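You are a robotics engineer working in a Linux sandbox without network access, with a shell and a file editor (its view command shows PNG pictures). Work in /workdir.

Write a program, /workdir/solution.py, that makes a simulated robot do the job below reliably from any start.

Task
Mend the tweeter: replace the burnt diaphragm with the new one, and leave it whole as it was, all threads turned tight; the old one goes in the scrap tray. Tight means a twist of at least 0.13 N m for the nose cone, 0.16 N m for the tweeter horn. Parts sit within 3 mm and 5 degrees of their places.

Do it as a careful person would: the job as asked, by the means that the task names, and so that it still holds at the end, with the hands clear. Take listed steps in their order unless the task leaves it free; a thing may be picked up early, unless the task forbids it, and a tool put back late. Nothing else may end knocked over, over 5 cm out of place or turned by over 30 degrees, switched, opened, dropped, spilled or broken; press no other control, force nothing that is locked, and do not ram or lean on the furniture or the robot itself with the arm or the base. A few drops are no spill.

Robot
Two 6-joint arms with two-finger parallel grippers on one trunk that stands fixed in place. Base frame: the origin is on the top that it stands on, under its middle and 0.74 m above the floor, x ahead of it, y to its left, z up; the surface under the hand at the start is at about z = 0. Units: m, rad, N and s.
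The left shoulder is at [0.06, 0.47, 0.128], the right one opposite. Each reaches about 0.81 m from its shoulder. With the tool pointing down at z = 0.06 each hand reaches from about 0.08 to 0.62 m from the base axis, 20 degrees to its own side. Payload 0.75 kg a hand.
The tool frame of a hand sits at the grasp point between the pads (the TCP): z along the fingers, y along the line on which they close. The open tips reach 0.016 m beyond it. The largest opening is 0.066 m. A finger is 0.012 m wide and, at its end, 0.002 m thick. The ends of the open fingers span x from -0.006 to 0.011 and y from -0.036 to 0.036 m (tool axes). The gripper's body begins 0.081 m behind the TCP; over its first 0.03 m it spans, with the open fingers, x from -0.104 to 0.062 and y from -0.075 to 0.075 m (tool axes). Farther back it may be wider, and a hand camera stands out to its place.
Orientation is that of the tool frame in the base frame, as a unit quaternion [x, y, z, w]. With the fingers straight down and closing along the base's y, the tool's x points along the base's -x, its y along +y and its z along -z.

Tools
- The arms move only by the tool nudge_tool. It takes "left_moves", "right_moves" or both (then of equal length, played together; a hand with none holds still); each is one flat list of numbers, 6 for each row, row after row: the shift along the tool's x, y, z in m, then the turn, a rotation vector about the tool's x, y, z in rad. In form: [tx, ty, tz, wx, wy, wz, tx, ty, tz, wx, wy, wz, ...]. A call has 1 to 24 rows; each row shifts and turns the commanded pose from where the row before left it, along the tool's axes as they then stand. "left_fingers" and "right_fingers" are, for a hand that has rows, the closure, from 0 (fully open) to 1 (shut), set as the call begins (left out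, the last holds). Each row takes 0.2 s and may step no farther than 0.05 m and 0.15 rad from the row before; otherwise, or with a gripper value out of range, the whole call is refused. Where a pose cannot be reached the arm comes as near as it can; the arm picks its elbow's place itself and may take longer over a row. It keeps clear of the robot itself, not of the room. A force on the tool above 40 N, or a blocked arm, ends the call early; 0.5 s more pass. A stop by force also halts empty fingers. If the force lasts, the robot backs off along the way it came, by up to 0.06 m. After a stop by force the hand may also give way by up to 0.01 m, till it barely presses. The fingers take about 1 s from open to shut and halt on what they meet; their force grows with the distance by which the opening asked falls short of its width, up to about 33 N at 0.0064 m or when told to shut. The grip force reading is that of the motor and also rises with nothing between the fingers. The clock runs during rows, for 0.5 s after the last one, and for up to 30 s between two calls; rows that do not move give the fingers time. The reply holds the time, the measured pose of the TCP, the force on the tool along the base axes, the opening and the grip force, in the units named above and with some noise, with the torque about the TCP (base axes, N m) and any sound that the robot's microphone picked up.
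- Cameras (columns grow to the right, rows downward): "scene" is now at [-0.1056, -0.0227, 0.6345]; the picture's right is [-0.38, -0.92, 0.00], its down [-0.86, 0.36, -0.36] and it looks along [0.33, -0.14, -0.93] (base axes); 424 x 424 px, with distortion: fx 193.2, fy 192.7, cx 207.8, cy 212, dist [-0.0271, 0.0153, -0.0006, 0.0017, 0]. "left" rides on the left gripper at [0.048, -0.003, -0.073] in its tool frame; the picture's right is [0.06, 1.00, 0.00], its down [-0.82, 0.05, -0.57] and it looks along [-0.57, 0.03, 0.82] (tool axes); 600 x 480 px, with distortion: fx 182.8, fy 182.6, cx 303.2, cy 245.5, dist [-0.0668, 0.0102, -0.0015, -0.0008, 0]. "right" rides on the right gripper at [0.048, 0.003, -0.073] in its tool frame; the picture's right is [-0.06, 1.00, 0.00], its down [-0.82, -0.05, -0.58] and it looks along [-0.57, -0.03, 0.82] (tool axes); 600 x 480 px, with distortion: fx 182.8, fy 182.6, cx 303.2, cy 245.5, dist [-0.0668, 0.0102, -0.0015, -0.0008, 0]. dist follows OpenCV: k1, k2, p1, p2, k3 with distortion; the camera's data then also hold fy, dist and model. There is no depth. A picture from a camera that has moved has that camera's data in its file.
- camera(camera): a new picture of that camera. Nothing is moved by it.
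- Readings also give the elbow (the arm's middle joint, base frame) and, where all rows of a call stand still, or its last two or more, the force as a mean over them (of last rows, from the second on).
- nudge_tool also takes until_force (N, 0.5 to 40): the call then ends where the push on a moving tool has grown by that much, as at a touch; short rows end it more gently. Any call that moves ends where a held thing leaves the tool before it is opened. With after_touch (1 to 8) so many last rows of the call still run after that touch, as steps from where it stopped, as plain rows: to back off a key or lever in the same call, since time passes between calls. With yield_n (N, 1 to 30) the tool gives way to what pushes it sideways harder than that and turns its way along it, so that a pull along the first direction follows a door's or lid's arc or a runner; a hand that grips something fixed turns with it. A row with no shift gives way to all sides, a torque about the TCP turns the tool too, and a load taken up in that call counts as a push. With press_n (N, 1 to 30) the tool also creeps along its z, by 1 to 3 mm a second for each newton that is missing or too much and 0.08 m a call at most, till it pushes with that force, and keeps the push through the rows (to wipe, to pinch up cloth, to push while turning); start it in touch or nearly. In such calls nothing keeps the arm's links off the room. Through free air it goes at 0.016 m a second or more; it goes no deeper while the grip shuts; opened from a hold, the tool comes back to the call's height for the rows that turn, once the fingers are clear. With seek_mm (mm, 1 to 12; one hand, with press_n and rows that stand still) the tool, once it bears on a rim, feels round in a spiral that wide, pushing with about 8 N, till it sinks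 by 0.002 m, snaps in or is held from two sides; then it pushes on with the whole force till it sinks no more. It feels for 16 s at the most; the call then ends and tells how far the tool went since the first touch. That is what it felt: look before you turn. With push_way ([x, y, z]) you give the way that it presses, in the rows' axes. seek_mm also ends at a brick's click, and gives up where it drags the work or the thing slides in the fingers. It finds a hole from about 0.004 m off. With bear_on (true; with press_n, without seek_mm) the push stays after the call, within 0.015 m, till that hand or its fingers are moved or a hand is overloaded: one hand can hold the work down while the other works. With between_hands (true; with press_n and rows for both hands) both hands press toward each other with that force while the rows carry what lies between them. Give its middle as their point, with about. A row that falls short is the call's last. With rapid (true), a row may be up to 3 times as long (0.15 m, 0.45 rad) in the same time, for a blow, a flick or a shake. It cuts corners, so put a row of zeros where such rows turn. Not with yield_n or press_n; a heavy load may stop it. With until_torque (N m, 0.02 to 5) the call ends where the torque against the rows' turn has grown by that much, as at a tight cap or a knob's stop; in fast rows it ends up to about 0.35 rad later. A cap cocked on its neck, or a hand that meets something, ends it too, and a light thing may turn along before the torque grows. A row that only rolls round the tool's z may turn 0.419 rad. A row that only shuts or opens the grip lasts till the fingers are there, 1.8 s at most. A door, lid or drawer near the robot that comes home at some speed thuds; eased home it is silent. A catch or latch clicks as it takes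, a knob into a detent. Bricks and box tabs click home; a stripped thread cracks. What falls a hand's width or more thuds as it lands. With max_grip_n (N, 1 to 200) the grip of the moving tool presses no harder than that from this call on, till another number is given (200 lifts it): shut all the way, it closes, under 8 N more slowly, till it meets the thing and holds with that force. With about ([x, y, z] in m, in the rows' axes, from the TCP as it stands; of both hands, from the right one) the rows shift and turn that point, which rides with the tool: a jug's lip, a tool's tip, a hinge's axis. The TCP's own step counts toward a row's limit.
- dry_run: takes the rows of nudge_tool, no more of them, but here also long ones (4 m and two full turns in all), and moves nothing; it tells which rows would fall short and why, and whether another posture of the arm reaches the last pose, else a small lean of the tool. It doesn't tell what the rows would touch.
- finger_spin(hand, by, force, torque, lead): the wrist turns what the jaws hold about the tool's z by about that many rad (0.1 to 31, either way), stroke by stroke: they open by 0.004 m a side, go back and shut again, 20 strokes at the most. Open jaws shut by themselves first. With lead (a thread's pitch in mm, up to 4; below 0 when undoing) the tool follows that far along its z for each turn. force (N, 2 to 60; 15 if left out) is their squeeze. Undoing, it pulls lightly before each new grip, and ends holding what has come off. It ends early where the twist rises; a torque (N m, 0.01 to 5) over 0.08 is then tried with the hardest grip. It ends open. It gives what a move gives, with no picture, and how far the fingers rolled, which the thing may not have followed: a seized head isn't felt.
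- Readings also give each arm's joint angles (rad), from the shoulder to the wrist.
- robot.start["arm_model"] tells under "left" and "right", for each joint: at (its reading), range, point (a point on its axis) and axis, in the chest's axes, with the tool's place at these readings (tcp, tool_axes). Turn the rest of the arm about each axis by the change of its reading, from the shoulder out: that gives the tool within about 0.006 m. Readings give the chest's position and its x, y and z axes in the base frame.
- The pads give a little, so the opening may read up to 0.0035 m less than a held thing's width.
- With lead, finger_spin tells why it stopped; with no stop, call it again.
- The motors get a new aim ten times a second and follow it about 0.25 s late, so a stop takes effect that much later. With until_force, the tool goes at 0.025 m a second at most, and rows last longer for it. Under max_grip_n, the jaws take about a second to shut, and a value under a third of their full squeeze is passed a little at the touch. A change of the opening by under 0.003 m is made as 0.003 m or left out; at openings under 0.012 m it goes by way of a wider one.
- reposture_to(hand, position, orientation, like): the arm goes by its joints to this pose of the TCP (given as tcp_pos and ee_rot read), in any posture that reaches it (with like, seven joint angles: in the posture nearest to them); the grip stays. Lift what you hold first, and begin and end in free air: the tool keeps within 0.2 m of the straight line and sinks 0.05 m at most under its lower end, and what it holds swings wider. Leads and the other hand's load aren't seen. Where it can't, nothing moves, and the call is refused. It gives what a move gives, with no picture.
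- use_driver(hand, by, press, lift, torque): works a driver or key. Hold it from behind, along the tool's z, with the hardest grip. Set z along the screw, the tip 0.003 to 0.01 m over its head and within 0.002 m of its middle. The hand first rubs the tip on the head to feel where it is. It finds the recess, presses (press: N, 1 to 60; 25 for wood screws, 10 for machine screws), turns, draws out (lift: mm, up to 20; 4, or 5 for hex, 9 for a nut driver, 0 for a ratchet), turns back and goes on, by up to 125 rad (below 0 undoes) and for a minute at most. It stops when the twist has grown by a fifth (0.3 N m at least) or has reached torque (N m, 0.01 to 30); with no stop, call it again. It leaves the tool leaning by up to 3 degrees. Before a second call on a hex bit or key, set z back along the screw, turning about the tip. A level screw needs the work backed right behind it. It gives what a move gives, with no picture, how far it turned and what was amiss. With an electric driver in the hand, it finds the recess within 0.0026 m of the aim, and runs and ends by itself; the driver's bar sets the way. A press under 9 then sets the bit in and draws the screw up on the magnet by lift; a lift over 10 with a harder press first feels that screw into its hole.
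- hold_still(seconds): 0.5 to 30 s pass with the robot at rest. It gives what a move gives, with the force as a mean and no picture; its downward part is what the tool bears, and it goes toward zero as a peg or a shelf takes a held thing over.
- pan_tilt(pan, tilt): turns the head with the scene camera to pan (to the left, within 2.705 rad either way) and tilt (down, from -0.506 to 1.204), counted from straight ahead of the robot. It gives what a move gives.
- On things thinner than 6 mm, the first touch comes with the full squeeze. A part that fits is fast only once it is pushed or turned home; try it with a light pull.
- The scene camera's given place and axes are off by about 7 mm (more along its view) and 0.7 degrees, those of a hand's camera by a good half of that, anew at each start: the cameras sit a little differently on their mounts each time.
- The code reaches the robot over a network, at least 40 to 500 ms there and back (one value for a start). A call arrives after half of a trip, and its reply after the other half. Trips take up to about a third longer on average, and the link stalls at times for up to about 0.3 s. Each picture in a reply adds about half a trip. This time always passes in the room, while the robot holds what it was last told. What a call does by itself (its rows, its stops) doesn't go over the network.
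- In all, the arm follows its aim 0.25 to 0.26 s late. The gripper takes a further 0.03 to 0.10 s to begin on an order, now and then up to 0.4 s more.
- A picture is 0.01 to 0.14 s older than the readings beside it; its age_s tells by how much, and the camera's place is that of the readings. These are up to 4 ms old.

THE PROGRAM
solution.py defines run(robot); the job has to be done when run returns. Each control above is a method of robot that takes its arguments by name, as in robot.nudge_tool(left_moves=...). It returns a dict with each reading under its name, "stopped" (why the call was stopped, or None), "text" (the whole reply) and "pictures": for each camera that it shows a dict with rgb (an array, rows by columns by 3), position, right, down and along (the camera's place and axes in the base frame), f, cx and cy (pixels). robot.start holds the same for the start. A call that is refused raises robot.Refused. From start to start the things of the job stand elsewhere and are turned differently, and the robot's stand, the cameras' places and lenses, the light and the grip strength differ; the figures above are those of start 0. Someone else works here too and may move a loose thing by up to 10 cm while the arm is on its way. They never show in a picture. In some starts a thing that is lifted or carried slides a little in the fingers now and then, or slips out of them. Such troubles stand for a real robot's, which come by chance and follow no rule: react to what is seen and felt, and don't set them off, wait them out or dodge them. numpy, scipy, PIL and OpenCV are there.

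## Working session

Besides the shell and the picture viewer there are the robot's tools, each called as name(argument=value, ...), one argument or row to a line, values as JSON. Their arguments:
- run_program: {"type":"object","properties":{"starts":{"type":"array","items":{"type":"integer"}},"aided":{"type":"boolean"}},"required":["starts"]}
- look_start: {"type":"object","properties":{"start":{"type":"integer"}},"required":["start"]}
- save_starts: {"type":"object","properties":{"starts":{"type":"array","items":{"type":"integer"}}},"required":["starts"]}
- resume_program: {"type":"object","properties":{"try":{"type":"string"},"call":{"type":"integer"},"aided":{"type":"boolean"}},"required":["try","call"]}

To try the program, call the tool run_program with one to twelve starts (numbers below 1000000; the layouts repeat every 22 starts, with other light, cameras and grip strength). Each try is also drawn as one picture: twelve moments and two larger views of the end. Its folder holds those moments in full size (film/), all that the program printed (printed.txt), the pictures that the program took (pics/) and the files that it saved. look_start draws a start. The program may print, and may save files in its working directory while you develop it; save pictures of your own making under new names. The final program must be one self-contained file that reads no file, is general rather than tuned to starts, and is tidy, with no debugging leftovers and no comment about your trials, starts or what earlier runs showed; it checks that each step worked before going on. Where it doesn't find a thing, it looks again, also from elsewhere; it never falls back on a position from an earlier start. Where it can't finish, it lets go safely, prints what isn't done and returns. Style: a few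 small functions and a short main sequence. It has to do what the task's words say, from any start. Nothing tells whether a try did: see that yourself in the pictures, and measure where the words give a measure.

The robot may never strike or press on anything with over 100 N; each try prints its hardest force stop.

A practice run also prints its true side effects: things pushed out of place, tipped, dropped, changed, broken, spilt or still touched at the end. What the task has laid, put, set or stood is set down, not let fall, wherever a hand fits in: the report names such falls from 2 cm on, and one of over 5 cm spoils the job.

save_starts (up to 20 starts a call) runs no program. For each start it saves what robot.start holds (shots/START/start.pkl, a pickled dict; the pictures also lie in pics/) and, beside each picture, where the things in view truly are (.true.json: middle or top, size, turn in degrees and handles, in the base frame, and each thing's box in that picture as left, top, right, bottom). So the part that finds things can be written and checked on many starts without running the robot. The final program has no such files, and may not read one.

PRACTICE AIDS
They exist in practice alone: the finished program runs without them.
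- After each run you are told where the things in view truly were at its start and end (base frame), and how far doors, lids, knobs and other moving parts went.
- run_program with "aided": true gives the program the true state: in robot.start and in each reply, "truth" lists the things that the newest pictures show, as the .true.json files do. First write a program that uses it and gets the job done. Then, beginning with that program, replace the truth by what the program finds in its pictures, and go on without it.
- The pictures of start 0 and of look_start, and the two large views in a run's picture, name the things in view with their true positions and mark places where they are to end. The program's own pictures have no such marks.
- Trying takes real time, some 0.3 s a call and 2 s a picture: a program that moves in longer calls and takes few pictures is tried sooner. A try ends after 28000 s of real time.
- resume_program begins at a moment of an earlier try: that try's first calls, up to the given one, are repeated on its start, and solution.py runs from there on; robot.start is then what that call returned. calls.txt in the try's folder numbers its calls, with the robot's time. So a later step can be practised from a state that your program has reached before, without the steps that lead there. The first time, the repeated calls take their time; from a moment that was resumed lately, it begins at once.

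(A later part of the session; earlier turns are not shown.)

```bash
cd /workdir; grep -h "FIT tray" runs/019*/log.txt | cut -c1-120; grep "real sec" runs/019*/log.txt; awk '$1>=8' runs/019_start10/log.txt | grep -v "FIT" | cut -c1-215 | sed 's/take_off\///; s/unscrew\///' | head -75
```

```text
144   FIT tray 0.14 moved [-0.5 0.3 2.1] tilt [0.1 0.2] at [173.5 -282.7 2.1]
147   FIT tray 0.29 moved [-1.9 -0.4 2.6] tilt [0.1 0.1] at [177.1 -275.4 2.6]
152   FIT tray 0.26 moved [-0.6 1.6 2.4] tilt [0.2 0] at [177.4 -275.4 2.4]
155   FIT tray 0.1 moved [0.1 -0.2 0] tilt [0 0] at [298.1 249.8 0]
160   FIT tray 0.05 moved [0 -0.3 0] tilt [0 0] at [290 -150.3 0]
160   FIT tray 0.32 moved [-1.4 -1.6 2.8] tilt [-0.5 -0.2] at [128.6 -201.6 2.8]
163   FIT tray 0.23 moved [-10.4 -0.2 1.5] tilt [-0.2 -0.6] at [129.6 -205.2 1.5]
168   FIT tray 0.32 moved [4 -0.1 1.1] tilt [0.2 0.4] at [129 -201.1 1.1]
171   FIT tray 0.03 moved [-0.2 0.6 0] tilt [0 0] at [304.8 281.6 0]
176   FIT tray 0.29 moved [-1.9 0.7 -0.2] tilt [-0.3 -0.7] at [123.1 -200.3 -0.2]
150   FIT tray 0.22 moved [0.1 1.7 0.8] tilt [0 0.1] at [158.1 -322.3 0.8]
153   FIT tray 0.25 moved [-1.9 -0.6 0.5] tilt [0.2 -0.1] at [160.1 -325.6 0.5]
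158   FIT tray 0.29 moved [1.9 1.5 1.8] tilt [-0.1 0.3] at [158.9 -321.5 1.8]
161   FIT tray 0.22 moved [-1 0.7 1.1] tilt [-0.2 0.1] at [158 -322.3 1.1]
166   FIT tray 0.25 moved [6.2 0.1 1.5] tilt [-0.1 0.1] at [156.2 -321.9 1.5]
runs/019_start1/log.txt:160 real seconds 517
runs/019_start10/log.txt: 64 real seconds 207
runs/019_start11/log.txt:176 real seconds 562
runs/019_start21/log.txt:166 real seconds 534
  9 find_tweeter/travel t21 r tcp [4.6 -2.7 186.3] lag [4.6 -2.7 -3.7] tilt [0.5 -0.9] q6 1.356 F [-2.1 -8.7 -3] Tz 0.08 w 66.1 0.1   
 10 find_tweeter/travel/settle t24 r tcp [1.2 0.2 183] lag [1.2 0.2 -7] tilt [0.5 -1.3] q6 1.367 F [-1.3 -0.5 -0.2] Tz -0.01 w 66.1 0   
 12   LOOK find_tweeter True tweeter moved [10.7 0.7] yaw 62.5 sag -2.8 lean [0.2 -1.6] tcp [-9.5 -0.5 180.2] 
 13 find_tweeter/settle t29 r tcp [1.2 0.6 156.9] lag [1.2 0.6 -3.1] tilt [0 -0.5] q6 1.344 F [0.8 2.5 0.5] Tz 0.01 w 66.1 0.1   
 14   LOOK find_tweeter True tweeter moved [-0.2 0.3] yaw 62.5 sag -2.7 lean [0.2 -1.7] tcp [1.4 0.3 157] 
 15 travel t30 r tcp [1.1 -0.1 137.8] lag [1.1 -0.1 -1.2] tilt [0.1 0] q6 1.344 F [1.7 6.9 1] Tz -0.07 w 66.1 0   
 16 travel/settle t34 r tcp [-0.6 -0.1 141.5] lag [-0.6 -0.1 2.5] tilt [0.2 0.5] q6 1.346 F [-0.2 -1.4 -1.5] Tz 0.04 w 66.1 0.1   
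 17 roll t35 r tcp [-0.8 0.8 141.5] lag [-0.2 0.9 0] tilt [0.1 0.6] q6 2.84 F [0.2 3.1 0.9] Tz 0.07 w 66.1 0.1   
 18   LOOK take_off True tweeter moved [0.4 0.1] yaw 62.5 sag -3.2 lean [-0.3 -1.7] tcp [-1.2 0.8 141] 
 19 settle t39 r tcp [-0.4 -0.7 114.6] lag [-0.4 -0.7 -3.4] tilt [0 -0.2] q6 2.84 F [0.8 3.2 0.2] Tz -0.02 w 66.1 0   
 20 settle t42 r tcp [0.8 0 119.3] lag [0.8 0 1.3] tilt [0 -0.2] q6 2.84 F [0 0.2 -1] Tz 0 w 66.1 0.1   
 21 settle t46 r tcp [-1.1 0.6 117.6] lag [-1.1 0.6 -0.4] tilt [-0.2 0.1] q6 2.836 F [0.1 0.9 -0.5] Tz 0 w 66.1 0.2   
 22   LOOK take_off True tweeter moved [-0.3 0] yaw 62.5 sag -3.3 lean [-0.1 -1.6] tcp [-0.8 0.6 117.5] 
 23 glide t49 r tcp [0.9 1.1 87] lag [1.3 2.1 11.1] tilt [0.1 0.4] q6 2.836 F [0 0.1 2.2] Tz 0.02 w 66.1 0.1   
 24   LOOK grip_on_tweeter True tweeter moved [0 0.1] yaw 62.6 sag -3.4 lean [-0.1 -1.5] tcp [1 1 86.9] 
 25 grip_on_tweeter/settle t52 r tcp [0.9 0.4 82.3] lag [0.9 0.4 0.3] tilt [0.1 0] q6 2.834 F [1.2 5.3 -0.9] Tz 0.02 w 66.1 0.1   
 26 grip_on_tweeter/grip t54 r tcp [-0.3 1 82.2] lag [-1.2 0.6 -0.1] tilt [0 0.1] q6 2.834 F [2.2 7.4 2.1] Tz 0.02 w 54.8 33.3   
 27 roll t57 r foot [-0.7 -0.1 40.9] lag [-1 0.3 -0.6] tilt [-0.1 0.2] q6 -2.838 F [-0.3 1.4 -0.9] Tz -0.09 w 54.8 33.1 TRUE horn [0 0 42] y324 t0 my-116  
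 28 open t59 r tcp [0 0.8 83.3] lag [-0.9 0.4 -0.4] tilt [-0.1 0.2] q6 -2.847 F [-0.3 3.2 -0.7] Tz -0.06 w 65.8 0 TRUE horn [0 0 42] y325 t0 my-116  
 29 roll t63 r tcp [0 0.4 84] lag [-0.9 0 0.3] tilt [0 0.1] q6 2.831 F [-0.6 -0.5 -1.7] Tz 0.05 w 65.8 0.1 TRUE horn [0 0 42] y325 t0 my-116  
 30   LOOK grip_on_tweeter True tweeter moved [-0.2 0] yaw 62.6 sag -3.5 lean [-0.1 -1.5] tcp [0.2 0.4 83.9] 
 31 grip_on_tweeter/grip t64 r tcp [0.1 0.7 83.9] lag [-1 0.3 0.3] tilt [-0.1 0.2] q6 2.843 F [0.1 3.8 0.2] Tz 0.14 w 55.7 33 TRUE horn [0 0 42] y324 t0 my-116  
 32 roll t68 r foot [-0.2 -0.2 42.3] lag [-0.8 -0.1 -0.1] tilt [0 0.2] q6 -2.836 F [0.8 0.9 -2.4] Tz -0.09 w 55.7 33.4 TRUE horn [0 0 43] y290 t0 my-116  
 33 open t70 r tcp [0.4 0.8 84.9] lag [-0.7 0.3 0] tilt [0.1 0.3] q6 -2.843 F [-0.2 2.9 -0.1] Tz -0.09 w 65.8 0.1 TRUE horn [0 0 43] y290 t0 my-116  
 34 roll t73 r tcp [0.5 0.3 85.2] lag [-0.6 -0.2 0.3] tilt [0.1 0.2] q6 2.834 F [0.8 4.1 0.1] Tz 0.05 w 65.8 0.1 TRUE horn [0 0 43] y290 t0 my-116  
 35   LOOK grip_on_tweeter True tweeter moved [0.2 -0.2] yaw 62.4 sag -3.4 lean [-0.1 -1.5] tcp [0.2 0.5 85.3] 
 36 grip_on_tweeter/grip t75 r tcp [0.1 0.5 85.4] lag [-0.7 -0.2 0.4] tilt [0.1 0.2] q6 2.845 F [0.6 3.3 -0.6] Tz -0.02 w 54.8 32.8 TRUE horn [0 0 43] y290 t0 my-116  
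 37 roll t79 r foot [-0.3 -0.5 44.2] lag [-0.8 -0.6 0.5] tilt [-0.1 0] q6 -2.834 F [-0.4 -3.2 -2.8] Tz -0.06 w 54.8 33.1 TRUE horn [0 0 44] y256 t0 my-117  
 38 open t81 r tcp [0 0.1 86.8] lag [-0.8 -0.6 0.4] tilt [-0.1 0.1] q6 -2.84 F [-0.3 0.6 0.4] Tz 0 w 65.8 0 TRUE horn [0 0 44] y257 t0 my-117  
 39 roll t84 r tcp [0.3 0.4 87.3] lag [-0.5 -0.3 0.9] tilt [0.1 0.2] q6 2.829 F [0.5 0.7 -0.9] Tz 0.06 w 65.8 0 TRUE horn [0 0 44] y257 t0 my-117  
 40   LOOK grip_on_tweeter True tweeter moved [-0.1 -0.4] yaw 62.2 sag -3.4 lean [0 -1.4] tcp [0.4 0.8 87.3] 
 41 grip_on_tweeter/settle t88 r tcp [-0.2 0.2 88.1] lag [-0.2 0.2 2] tilt [0 0.5] q6 2.827 F [0.9 1 -0.8] Tz 0.01 w 65.8 0.1 TRUE horn [0 0 44] y257 t0 my-117  
 42 grip_on_tweeter/settle t92 r tcp [0 0.1 86.3] lag [0 0.1 0.2] tilt [-0.2 -0.2] q6 2.827 F [0.4 1.4 0.5] Tz -0.01 w 65.8 0.1 TRUE horn [0 0 44] y257 t0 my-117  
 43 grip_on_tweeter/grip t93 r tcp [0.5 0 86.4] lag [0.5 -0.1 0.1] tilt [0 -0.2] q6 2.827 F [0.8 0.5 -0.2] Tz 0.03 w 55.7 33.1 TRUE horn [0 0 44] y256 t0 my-117  
 44 roll t97 r foot [-0.5 0.1 44.5] lag [-0.6 0 -0.9] tilt [0 -0.3] q6 -2.834 F [-0.1 2.6 0.5] Tz -0.06 w 55.7 33 TRUE horn [0 0 45] y220 t0 my-116  
 45   LOOK comes_up True tweeter moved [-0.8 -0.1] yaw 62.5 sag -3.1 lean [0 -1.3] foot [0.2 0.1 44.8] TRUE horn [0 0 45] y220 t0 my-116
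 46 comes_up/glide t98 r foot [0.2 -2 48] lag [-0.6 -2.7 -10.9] tilt [-0.1 -1] q6 -2.84 F [0.9 0.9 -4.9] Tz -0.06 w 55.7 33 TRUE horn [-1 -2 48] y220 t1 my-116  
 47   LOOK comes_up True tweeter moved [0.3 -0.3] yaw 62.5 sag -3.2 lean [-0.1 -1.2] foot [-0.1 -1.8 47.9] TRUE horn [-1 -2 48] y220 t1 my-116
 48 comes_up t99 r foot [0.3 1.5 46.7] lag [-0.4 1 1.1] tilt [0.1 -0.3] q6 -2.84 F [1.8 4.1 0.9] Tz -0.08 w 55.7 33.3 TRUE horn [0 1 47] y220 t0 my-116  
 49 open t101 r tcp [0.1 1.5 88.9] lag [-0.4 0.9 1] tilt [0.1 -0.3] q6 -2.84 F [0.5 1.9 0.5] Tz 0.01 w 65.5 0 TRUE horn [0 0 45] y221 t0 my-116  
 50 roll t105 r tcp [-0.3 0.8 89] lag [-0.8 0.2 1.1] tilt [0 -0.6] q6 2.831 F [0.5 1 -0.5] Tz 0.05 w 65.5 0.1 TRUE horn [0 0 45] y221 t0 my-116  
 51   LOOK grip_on_tweeter True tweeter moved [0.1 0.4] yaw 62.5 sag -3.3 lean [-0.2 -1.5] tcp [-0.4 0.4 88.9] 
 52 grip_on_tweeter/settle t109 r tcp [-0.8 0.1 85.6] lag [-0.8 0.1 -0.9] tilt [0.2 -0.1] q6 2.831 F [0.3 3.5 0.3] Tz -0.04 w 65.5 0 TRUE horn [0 0 45] y221 t0 my-116  
 53 grip_on_tweeter/grip t110 r tcp [0 -0.5 85.4] lag [0.8 -0.6 -0.2] tilt [0.1 -0.2] q6 2.831 F [-0.3 -0.4 0.5] Tz 0.01 w 55.1 32.4 TRUE horn [-1 0 45] y221 t0 my-116  
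 54 roll t114 r foot [0.2 0.8 46.5] lag [0.5 0.2 0.4] tilt [0.1 -0.2] q6 -2.845 F [-0.7 2.9 -0.5] Tz -0.05 w 55.1 33.4 TRUE horn [0 1 47] y186 t0 my-116  
 55   LOOK comes_up True tweeter moved [-0.3 0] yaw 62.5 sag -3.3 lean [-0.1 -1.4] foot [0.4 0.7 46.5] TRUE horn [0 1 47] y186 t0 my-116
 56 comes_up/glide t116 r foot [0 -2.3 50.3] lag [0.3 -3.3 -10.3] tilt [0 -0.9] q6 -2.847 F [0.3 0.9 -5.5] Tz 0.02 w 55.1 32.9 TRUE horn [-1 -2 50] y186 t1 my-116  
 57   LOOK comes_up True tweeter moved [0.1 -0.3] yaw 62.5 sag -3.4 lean [-0.1 -1.2] foot [-0.2 -2.1 50.3] TRUE horn [-1 -2 50] y186 t1 my-116
 58 comes_up t117 r foot [0.6 1.6 48.7] lag [0.7 0.7 2.6] tilt [0.1 0] q6 -2.848 F [0.4 4.5 -0.2] Tz 0.01 w 55.1 32.9 TRUE horn [0 1 49] y186 t0 my-116  
 59 open t119 r tcp [0.2 0.8 89] lag [0.7 0.5 2.1] tilt [0.1 0] q6 -2.848 F [0.3 1.3 -0.1] Tz -0.02 w 66.1 0.1 TRUE horn [0 0 45] y186 t0 my-116  
 60 roll t122 r tcp [-0.4 -0.3 89] lag [0.1 -0.6 2.1] tilt [-0.1 -0.5] q6 2.836 F [-0.3 -1 -0.7] Tz 0.08 w 66.1 0.1 TRUE horn [0 0 45] y186 t0 my-116  
 61   LOOK grip_on_tweeter True tweeter moved [0.2 -0.1] yaw 62.5 sag -3.3 lean [-0.3 -1.7] tcp [-0.6 -0.2 89.1] 
 62 grip_on_tweeter/settle t126 r tcp [0.7 -0.6 87.6] lag [0.7 -0.6 1.1] tilt [-0.1 -0.1] q6 2.827 F [0.8 1.3 -0.3] Tz 0.04 w 66.1 0 TRUE horn [0 0 45] y186 t0 my-116  
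 63 grip_on_tweeter/grip t128 r tcp [0.3 -0.1 87.7] lag [-0.4 0.5 0.1] tilt [-0.1 0.1] q6 2.827 F [0 1 -0.1] Tz 0.04 w 55.4 33.5 TRUE horn [0 0 45] y186 t0 my-116  
 64 roll t132 r foot [3.9 3.8 47] lag [0 0 0] tilt [0.4 0.8] q6 -2.84 F [-0.1 3.1 0.3] Tz -0.01 w 0 25.7 TRUE horn [0 0 45] y178 t0 my135 STOP stopped in row 15 (right hand): the held thing left the
Traceback (most recent call last):
  File "solution.py", line 839, in run
    try: _run(TAPE)
         ~~~~^^^^^^
  File "solution.py", line 727, in run
    take_off(right, part)
    ~~~~~~~~^^^^^^^^^^^^^
  File "solution.py", line 574, in take_off
    unscrew(arm, part)
    ~~~~~~~^^^^^^^^^^^
  File "solution.py", line 554, in unscrew
    arm.roll(-ROLL, part.pitch)
    ~~~~~~~~^^^^^^^^^^^^^^^^^^^
  File "solution.py", line 411, in roll
    self.play([self.aim @ upright(pitch * a / (2 * np.pi) * UP, a) for a in angles], **options)
    ~~~~~~~~~^^^^^^^^^^^^^^^^^^^^^^^^^^^^^^^^^^^^^^^^^^^^^^^^^^^^^^^^^^^^^^^^^^^^^^^^^^^^^^^^^^
  File "solution.py", line 353, in play
    raise Trouble(self.stopped)
<run_path>.Trouble: stopped in row 15 (right hand): the held thing left the tool; the commanded pose is now the measured one
 64 real seconds 207
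```

```bash
cd /workdir; wc dev/*.py; cat dev/p1.py
```

```text
   148   1064   8307 dev/arm.py
   199   1500  11550 dev/arm2.py
     9     62    472 dev/b2.py
     6     49    391 dev/build.py
    25     72   1185 dev/c1.py
   146   1307   8206 dev/core.py
    17     68    547 dev/e1.py
    58    504   3866 dev/e10.py
    85    673   5594 dev/e11.py
    24    162   1462 dev/e12.py
    12     64    446 dev/e2.py
    28    247   1616 dev/e3.py
    27    156   1149 dev/e4.py
    27    197   1552 dev/e5.py
    15    112    844 dev/e6.py
    10     80    598 dev/e7.py
    45    430   3263 dev/e8.py
    61    566   4123 dev/e9.py
   105    667   5478 dev/h2.py
    59    351   2984 dev/harness.py
    38    200   2063 dev/lib0.py
    15     65    768 dev/mont.py
   233   1304   9730 dev/p1.py
   229   1279  10333 dev/p2.py
   276   1246  10467 dev/p3.py
    13     52    921 dev/s1.py
    23    101   1755 dev/s2.py
    15     58    863 dev/show.py
    13     34    684 dev/t1.py
    71    183   3798 dev/t2.py
    10     20    394 dev/t3.py
    53    195   3459 dev/t4.py
    20     68   1091 dev/t5.py
    13     35    682 dev/t6.py
    20     64   1412 dev/t7.py
    20     57   1203 dev/t8.py
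    24     78   1314 dev/tp.py
    28    132   1856 dev/v.py
    73    193   3891 dev/vis0.py
    11     30    583 dev/zoom.py
  2304  13725 120900 total
"""Mend the tweeter: take it apart, scrap the burnt diaphragm, fit the new one and screw the rest back on."""
from collections import namedtuple
from itertools import repeat

import cv2
import numpy as np
from scipy.spatial.transform import Rotation


class Trouble(Exception):
    """A step did not work."""


# ---- Poses (4 x 4 matrices)

UP = np.array([0, 0, 1.])


def pose(turn, place):
    T = np.eye(4)
    T[:3, :3], T[:3, 3] = turn, place
    return T


def rot(vector):
    return Rotation.from_rotvec(vector).as_matrix()


def inv(T):
    return pose(T[:3, :3].T, -T[:3, :3].T @ T[:3, 3])


def apply(T, points):
    return np.asarray(points) @ T[:3, :3].T + T[:3, 3]


def moved(T, step):
    return pose(rot(step[3:]) @ T[:3, :3], T[:3, 3] + step[:3])


def gap(A, B):
    """The step that moves pose A to pose B."""
    return np.r_[(B - A)[:3, 3], Rotation.from_matrix(B[:3, :3] @ A[:3, :3].T).as_rotvec()]


def upright(place, yaw=0.):
    return pose(rot(yaw * UP), place)


def down(place, yaw=0.):
    """A tool pose with the fingers straight down."""
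    return upright(place, yaw) @ np.diag([-1., 1, -1, 1])


def grid(centre, reach, step):
    x, y = np.meshgrid(*(np.arange(-r, r + step / 2, step) for r in reach * np.ones(2)))
    return centre + np.c_[x.ravel(), y.ravel(), np.zeros(x.size)]


# ---- Edge models. A model gives, for an eye at some place in the thing's frame, short pieces of
# edge (five points each) and for each the change of colour from inside to outside; ANY takes all.

ANY = np.zeros(3)
LIGHTER = np.ones(3) / 1.8
BLUER = np.array([-1.2, 0, 1.2])
REDDER = np.array([1., -.5, -.5])
YELLOWER = np.array([1., 1, -2])


def pieces(points, count, change):
    along = np.r_[0, np.cumsum(np.linalg.norm(np.diff(points, axis=0), axis=1))]
    at = (np.arange(5 * count) + .5) / (5 * count) * along[-1]
    edges = np.stack([np.interp(at, along, c) for c in np.transpose(points)], -1)
    return edges.reshape(count, 5, 3), np.tile(change, (count, 1))


def joined(*sets):
    return tuple(np.vstack(s) for s in zip(*sets))


def circle(radius, z):
    a = np.linspace(0, 2 * np.pi, 91)
    return np.c_[radius * np.cos(a), radius * np.sin(a), np.full(91, z)]


def ring(radius, z, count, change):
    return pieces(circle(radius, z), count, change)


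def oblong(a, b, z, count, change):
    corners = np.array([[a, b, z], [-a, b, z], [-a, -b, z], [a, -b, z], [a, b, z]])
    return joined(*(pieces(corners[i:i + 2], count, change) for i in range(4)))


def outline(profile, eye, count, change):
    """The silhouette of a convex turned body whose profile is a list of (radius, height)."""
    points = np.vstack([circle(*p) for p in profile])
    rays = Rotation.align_vectors([-UP], [points.mean(0) - eye])[0].apply(points - eye)
    hull = cv2.convexHull(np.float32(rays[:, :2] / -rays[:, 2:]), returnPoints=False).ravel()
    return pieces(points[np.r_[hull, hull[0]]], count, change)


def tweeter_model(eye):
    edges, change = oblong(.08, .0625, .0125, 12, ANY)
    hidden = np.zeros(len(edges), bool)
    for radius, z in [(.046, z) for z in (.02, .03, .04)] + [(.031, z) for z in np.arange(.045, .1, .009)]:
        sight = edges[:, 2] + (eye - edges[:, 2]) * (z - .0125) / (eye[2] - .0125)
        hidden |= np.linalg.norm(sight[:, :2], axis=1) < radius
    rim, shade = joined(ring(.0426, .034, 36, LIGHTER), ring(.04, .0358, 36, -LIGHTER))
    seen = rim[:, 2, :2] @ eye[:2] < .00213
    return joined((edges[~hidden], change[~hidden]), (rim[seen], shade[seen]))


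def far_tweeter_model(eye):
    edges, change = ring(.041, .036, 24, -(LIGHTER + BLUER) / 4)
    near = edges[:, 2, :2] @ eye[:2] > -.004
    return joined(ring(.023, .094, 24, LIGHTER / 6), (edges[near], change[near]))


def far_diaphragm_model(eye):
    return ring(.021, .02, 20, -BLUER / 3)


def tray_model(eye):
    return oblong(.064, .049, .026, 5, -REDDER / 2)


def finger_model(width):
    y, z = width / 2, .0155
    near, far, corner = np.array([[.0079, y + .0002, z], [-.0019, y + .0002, z], [.0079, y + .0016, z]])
    edges, change = joined(pieces(corner + np.outer([.03, .0015], [.204, .421, -1]), 6, LIGHTER / 2),
                           pieces(near + np.outer([.15, .85], far - near), 3, LIGHTER / 2),
                           pieces(far + np.outer([.0016, .04], [-.3535, .094, -1]), 8, LIGHTER / 2))
    return joined((edges, change), ((edges * [1, -1, 1])[:, ::-1], change))


# ---- Seeing

def strength(step, change):
    """How well, from 0 up, the colour steps across some edges match the expected changes."""
    light = step.mean(-1)
    either = 5 * np.hypot(light, 1.5 * np.linalg.norm(step - light[..., None], axis=-1))
    return np.where(change.any(-1), np.maximum((step * change).sum(-1), 0), either)


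def normals(uv):
    along = uv[..., -1, :] - uv[..., 0, :]
    return along[..., ::-1] * [-1, 1] / (np.linalg.norm(along, axis=-1, keepdims=True) + 1e-9)


class Picture:
    def __init__(self, data):
        self.data = data
        self.image = cv2.GaussianBlur(np.sqrt(np.float32(data['rgb']) + 4), (0, 0), .7)
        axes = Rotation.from_matrix(np.transpose([data['right'], data['down'], data['along']]))
        self.camera = pose(axes.as_matrix(), data['position'])
        self.clear = np.zeros(self.image.shape[:2], np.uint8)
        self.clear[4:-4, 4:-4] = 1

    def project(self, points):
        d, points = self.data, apply(inv(self.camera), points)
        depth = np.maximum(points[..., 2], 1e-3)
        x, y = points[..., 0] / depth, points[..., 1] / depth
        k1, k2, p1, p2, k3 = d['dist']
        r = np.minimum(x * x + y * y, 9)
        return np.stack([d['f'] * (x * k + 2 * p1 * x * y + p2 * (r + 2 * x * x)) + d['cx'],
                         d['fy'] * (y * k + p1 * (r + 2 * y * y) + 2 * p2 * x * y) + d['cy']], -1)

    def sample(self, uv, image=None):
        image = self.image if image is None else image
        flat = np.float32(uv).reshape(len(uv), -1, 2)
        return cv2.remap(image, flat, None, cv2.INTER_CUBIC).reshape(uv.shape[:-1] + image.shape[2:])

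    def hide(self, uv, margin=5):
        hull = cv2.convexHull(np.int32(uv))
        cv2.fillConvexPoly(self.clear, hull, 0)
        cv2.polylines(self.clear, [hull], True, 0, 2 * margin)

    def nearest_edges(self, uv, change, reach):
        """For each piece: the best edge within reach (pixels) across it, its normal and its strength."""
        normal, across = normals(uv), np.arange(-reach - 1, reach + 1.01, .5)
        profile = self.sample(uv[:, :, None] + across[:, None] * normal[:, None, None]).mean(1)
        s, across = strength(profile[:, 2:] - profile[:, :-2], change[:, None]), across[2:-2]
        before, here, after = s[:, :-2], s[:, 1:-1], s[:, 2:]
        peaks = here * (here >= after) * (here > before)
        best = np.arange(len(s)), np.argmax(peaks * np.exp(-(across / reach) ** 2), 1)
        shift = .25 * (before - after) / np.minimum(before - 2 * here + after, -1e-6)
        offset = np.where(peaks > 0, across + shift, 0)[best]
        return uv[:, 2] + offset[:, None] * normal, normal, np.minimum(peaks[best], 1)

    def fit(self, model, T, spread, pivot=None, reaches=(6, 4, 2, 2)):
        """Move a thing from pose T till its edges lie on the picture's. Spread is the likely shift and turn
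        along the axes of the pivot pose. Gives the new pose and the share of its edges that match."""
        pivot = T if pivot is None else pivot
        edges, change = model(apply(inv(T), self.camera[:3, 3]))
        seen = self.sample(self.project(apply(T, edges[:, 2])), self.clear) > 0
        if seen.mean() < .25:
            return T, 0.
        edges, change, x, spread = edges[seen], change[seen], np.zeros(6), np.array(spread)

        def placed(x):
            return pivot @ pose(rot(x[3:]), x[:3]) @ inv(pivot) @ T

        for reach in reaches:
            uv = self.project(apply(placed(x), edges))
            found, normal, weight = self.nearest_edges(uv, change, reach)
            miss = ((uv[:, 2] - found) * normal).sum(1)
            slope = np.transpose([((self.project(apply(placed(x + d), edges[:, 2])) - uv[:, 2]) * normal).sum(1)
                                  for d in 1e-6 * np.eye(6)]) / 1e-6
            for _ in range(4):
                k = (weight / .4) ** 2 / (1 + (miss / max(.4, reach / 4)) ** 2)
                dx = -np.linalg.solve(slope.T * k @ slope + np.diag(spread ** -2), slope.T @ (k * miss) + x / spread ** 2)
                x, miss = x + dx, miss + slope @ dx
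        return placed(x), (weight * np.exp(-(miss / .8) ** 2)).sum() / max(seen.sum(), .6 * len(seen))

    def search(self, model, places, yaws=(0.,), count=4, apart=.008):
        """The upright poses, among these places and yaws, at which a thing matches best."""
        scores = np.zeros((len(yaws), len(places)))
        for score, yaw in zip(scores, yaws):
            edges, change = model(apply(inv(upright(places.mean(0), yaw)), self.camera[:3, 3]))
            for some in np.array_split(np.arange(len(places)), len(places) // 2000 + 1):
                uv = self.project(edges[:, 1::2] @ rot(yaw * UP).T + places[some, None, None])
                middle, normal = uv.mean(-2), normals(uv)
                step = (self.sample(middle + normal) - self.sample(middle - normal)) / 2
                score[some] = np.mean(np.tanh(strength(step, change)) * self.sample(middle, self.clear), 1)
        best = []
        for _ in range(count):
            yaw, i = np.unravel_index(np.argmax(scores), scores.shape)
            best.append(upright(places[i], yaws[yaw]))
            scores[:, np.linalg.norm(places - places[i], axis=1) < apart] = -1
        return best
```

```bash
cd /workdir; cat dev/p2.py
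```

```text
# ---- The parts

def horn_model(eye):
    return joined(ring(.0275, .054, 28, ANY), ring(.0244, .054, 20, LIGHTER), ring(.0125, .017, 12, ANY))


def cone_model(eye):
    return outline([(.01, 0), (.01, .017), (.0094, .021), (.0078, .0255), (.0053, .029), (.0025, .0312)], eye, 24, ANY)


def bush_model(eye):
    return outline([(.008, 0), (.008, .011)], eye, 20, -YELLOWER)


def burnt_model(eye):
    return outline([(.02, 0), (.02, .014)], eye, 32, LIGHTER)


def new_model(eye):
    return joined(ring(.0196, .0135, 24, -BLUER), ring(.01565, .0144, 24, BLUER), ring(.0083, .0142, 16, -BLUER))


# seat: height of its foot on the tweeter; hold: the TCP's height over its foot; squeeze: grip force;
# pitch, strokes, twist: its thread, how many strokes of the wrist undo it, and what counts as tight.
Part = namedtuple('Part', 'name model radius height seat hold squeeze pitch strokes twist', defaults=(0, 0, 0))
HORN = Part('horn', horn_model, .028, .054, .04, .042, 200, .0015, 4, .16)
CONE = Part('nose cone', cone_model, .01, .032, .066, .0175, 200, .001, 5, .13)
BUSH = Part('bush', bush_model, .008, .011, .055, .0185, 200)
BURNT = Part('burnt diaphragm', burnt_model, .02, .015, .04, .022, 25)
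NEW = Part('new diaphragm', new_model, .02, .015, .04, .022, 25)

BOARD_TOP, COLLAR_TOP, STUD_TOP, CONE_TOP, TRAY_FLOOR = .0155, .046, .074, .098, .004
TRAVEL = .13
ROLL = 2.85
ASIDES = np.array([[0, 0, 0], [0, 0, .01], [.03, .04, .02], [.03, -.04, .02], [-.02, 0, .04]])
YAWS = np.arange(18) * np.pi / 18


def best(fits):
    return max(fits, key=lambda fit: fit[1])


def heading(T):
    return np.arctan2(-T[0, 1], T[1, 1])


def flat(place, z=0.):
    return np.r_[place[:2], z]


# ---- An arm

class Arm:
    """An arm, with what its camera has told it: how it hangs, where the tweeter is and how a part sits in the hand."""

    def __init__(self, robot, side):
        self.robot, self.side = robot, side
        self.joints = robot.start['arm_model'][side]
        self.shoulder = flat(self.joints['point'][0])
        self.sag, self.lean = 0., np.zeros(3)
        self.tweeter = self.part = self.grasp = None
        self.take(robot.start)
        self.aim = self.read
        self.mount = inv(self.read) @ Picture(robot.start['pictures'][side]).camera

    def take(self, reply):
        self.read = pose(Rotation.from_quat(reply[self.side + '_ee_rot']).as_matrix(), reply[self.side + '_tcp_pos'])
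        self.width, self.angles = reply[self.side + '_gripper_width'], reply[self.side + '_joint angles']
        self.stopped = reply['stopped']
        if self.stopped:
            self.aim = self.read

    def swing(self, place):
        x, y, _ = place - self.shoulder
        return rot(np.arctan2(y, x) * UP)

    def error(self, T):
        """The step from a pose as the motors read it to the true one."""
        return np.r_[self.sag * UP, self.swing(T[:3, 3]) @ self.lean]

    @property
    def tool(self):
        return moved(self.read, self.error(self.read))

    @property
    def at(self):
        return self.tool[:3, 3]

    @property
    def foot(self):
        """Where the foot of the held part is, or the TCP of an empty hand."""
        return (self.tool @ self.grasp)[:3, 3] if self.part else self.at

    def over(self, z):
        return flat(self.tweeter[:3, 3], z)

    def facing(self, place):
        """A yaw that turns the hand's long side away from the trunk or the arm's base, whichever is nearer."""
        x, y, _ = min(flat(place), flat(place) - self.shoulder, key=np.linalg.norm)
        return np.arctan2(y, x)

    def goal(self, place, yaw=None):
        """The tool pose, pointing down, that brings the foot to this place."""
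        T = down(place, heading(self.tool) if yaw is None else yaw)
        return T @ upright(-self.grasp[:3, 3]) if self.part else T

    def play(self, poses, opening=None, **options):
        if opening is not None:
            options[self.side + '_fingers'] = float(np.clip(1 - opening / .066, 0, 1))
        for first in range(0, len(poses), 24):
            rows = []
            for T in poses[first:first + 24]:
                rows += gap(np.eye(4), inv(self.aim) @ T).tolist()
                self.aim = T
            self.take(self.robot.nudge_tool(**{self.side + '_moves': rows}, **options))
            if self.stopped and 'torque' in self.stopped:
                return
            if self.stopped:
                raise Trouble(self.stopped)

    def line(self, *goals):
        poses = [self.aim]
        for goal in goals:
            start = poses[-1]
            step = gap(start, moved(goal, -self.error(goal)))
            count = int(max(np.linalg.norm(step[:3]) / .03, np.linalg.norm(step[3:]) / .14)) + 1
            poses += [moved(start, step * (i + 1) / count) for i in range(count)]
        return poses[1:]

    def travel(self, place, opening=None):
        """Go up, across and down to a place that has room for the arm to sag."""
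        z, yaw = max(place[2], TRAVEL), self.facing(place)
        way = [self.goal(flat(self.foot, z)), self.goal(flat(place, z), yaw), self.goal(place, yaw)]
        self.play(self.line(*way), opening)
        self.settle(place, tries=1)

    def settle(self, place, within=.0008, tries=3):
        """Shake the joints out of their friction at a place, and count what remains as part of the command."""
        for _ in range(tries):
            poses = self.line(self.goal(place))
            shake = [.0005 * (12 - k) * np.r_[np.cos(a), np.sin(a), .7 * np.cos(a + 2.3), 0, 0, 0]
                     for k, a in enumerate(np.arange(12) * np.pi / 2)]
            self.play(poses + [moved(poses[-1], step) for step in shake] + poses[-1:])
            self.aim = self.read
            if np.linalg.norm((self.foot - place) * [1, 1, .6]) < within and np.linalg.norm(self.tool[:2, 2]) < .012:
                break

    def jacobian(self):
        T, axes, points = np.eye(4), [], []
        for j in (0, 1, 3, 4, 5, 6):
            axes.append(T[:3, :3] @ self.joints['axis'][j])
            points.append(apply(T, self.joints['point'][j]))
            turn = rot(axes[-1] * (self.angles[j] - self.joints['at'][j]))
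            T = pose(turn, points[-1] - turn @ points[-1]) @ T
        return np.hstack([np.cross(axes, apply(T, self.joints['tcp']) - points), axes]).T

    def glide(self, place):
        """A short, straight move: each joint is first led by as much as its friction holds it back."""
        J, step = self.jacobian(), gap(self.tool, self.goal(place))
        turn, lead = np.linalg.solve(J, step), np.linalg.solve(J, gap(self.read, self.aim))
        needed = np.sign(turn) * np.maximum([.004, .009, .006, .002, .002, 0], lead * np.sign(turn))
        start = moved(self.read, J @ (lead + np.minimum(abs(turn) / .003, 1) * (needed - lead)))
        count = int(np.linalg.norm(step[:3]) / .004) + 1
        self.play([moved(start, step * i / count) for i in range(count + 1)])

    def stir(self, place, radius=.007):
        """Press toward a place in shrinking circles, so that a hole finds its pin."""
        end = self.line(self.goal(place))[-1]
        steps = [np.r_[radius * (1 - k / 30) * np.r_[np.cos(a), np.sin(a)], .003 * np.cos(a * 5 / 3), 0, 0, 0]
                 for k, a in enumerate(np.arange(21) * .4 * np.pi)]
        self.play([moved(end, step) for step in steps] + [end])

    def roll(self, to, pitch=0., step=.4, **options):
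        """Turn the last joint to an angle, following a thread of this pitch."""
        by = to - self.angles[6]
        angles = np.linspace(0, by, int(abs(by) / step) + 2)[1:]
        self.play([self.aim @ upright(pitch * a / (2 * np.pi) * UP, a) for a in angles], **options)

    def grip(self, part, foot):
        """Shut the fingers on a part that stands at this place. Tells whether they hold it."""
        self.play([self.aim], 0, max_grip_n=part.squeeze)
        if not -.005 < self.width - 2 * part.radius < .002:
            return False
        self.part, self.grasp = part, inv(self.tool) @ upright(foot)
        self.grasp[1, 3] = 0
        return True

    def open(self, part):
        self.part = None
        self.play([self.aim] * 4, 2 * part.radius + .016)

    def picture(self, fingers=False):
        pic = Picture(self.robot.camera(camera=self.side)['pictures'][self.side])
        pic.camera = self.tool @ self.mount
        for uv in [] if fingers else np.split(pic.project(apply(self.tool, finger_model(self.width)[0][:, 2])), 2):
            pic.hide(np.vstack([uv, 9 * uv[0] - 8 * uv[5], 9 * uv[-1] - 8 * uv[9]]))
        return pic

    def fit_mount(self):
        """Find how the camera sits on the hand from the outline of the fingers."""
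        pic, tool = self.picture(fingers=True), self.tool
        pivot = pose(tool[:3, :3], pic.camera[:3, 3])
        seen, share = best(pic.fit(lambda eye: finger_model(self.width), tool @ upright([x, 0, z]), [.008] * 3 + [.006] * 3,
                                   pivot, (12, 6, 3, 2, 2)) for x in (-.005, 0, .005) for z in (-.005, 0, .005))
        if share > .6:
            self.mount = inv(seen) @ pic.camera
        return share > .6

    def look(self, reach=0.):
        """Measure the hand against the tweeter, and the held part against the hand. Tells whether that worked."""
        pic = self.picture()
        if self.part:
            seen, share = pic.fit(self.part.model, self.tool @ self.grasp, [.001, .0005, .003] + [.02] * 3, self.tool)
            body = np.vstack([circle(self.part.radius, z) for z in (0, self.part.height)])
            pic.hide(pic.project(apply(self.tool @ self.grasp, body)))
        if reach:
            guesses = pic.search(tweeter_model, grid(self.over(0), reach, .004), YAWS, 12)
            seen, share = best(pic.fit(tweeter_model, T, [.02] * 3 + [.1] * 3, self.tool, (10, 6, 4, 3, 2, 2)) for T in guesses)
        else:
            seen, share = pic.fit(tweeter_model, self.tweeter, [.002] * 3 + [.012] * 3, self.tool)
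        if share < (.55 if reach else .42):
            return False
        hand = inv(seen) @ self.tool
        self.tweeter = upright(flat(self.at), heading(self.read) - heading(hand)) @ upright(-flat(hand[:3, 3]))
        error = gap(self.read, self.tweeter @ hand)
        self.sag, self.lean = error[2], self.swing(self.at).T @ error[3:]
        return True
```

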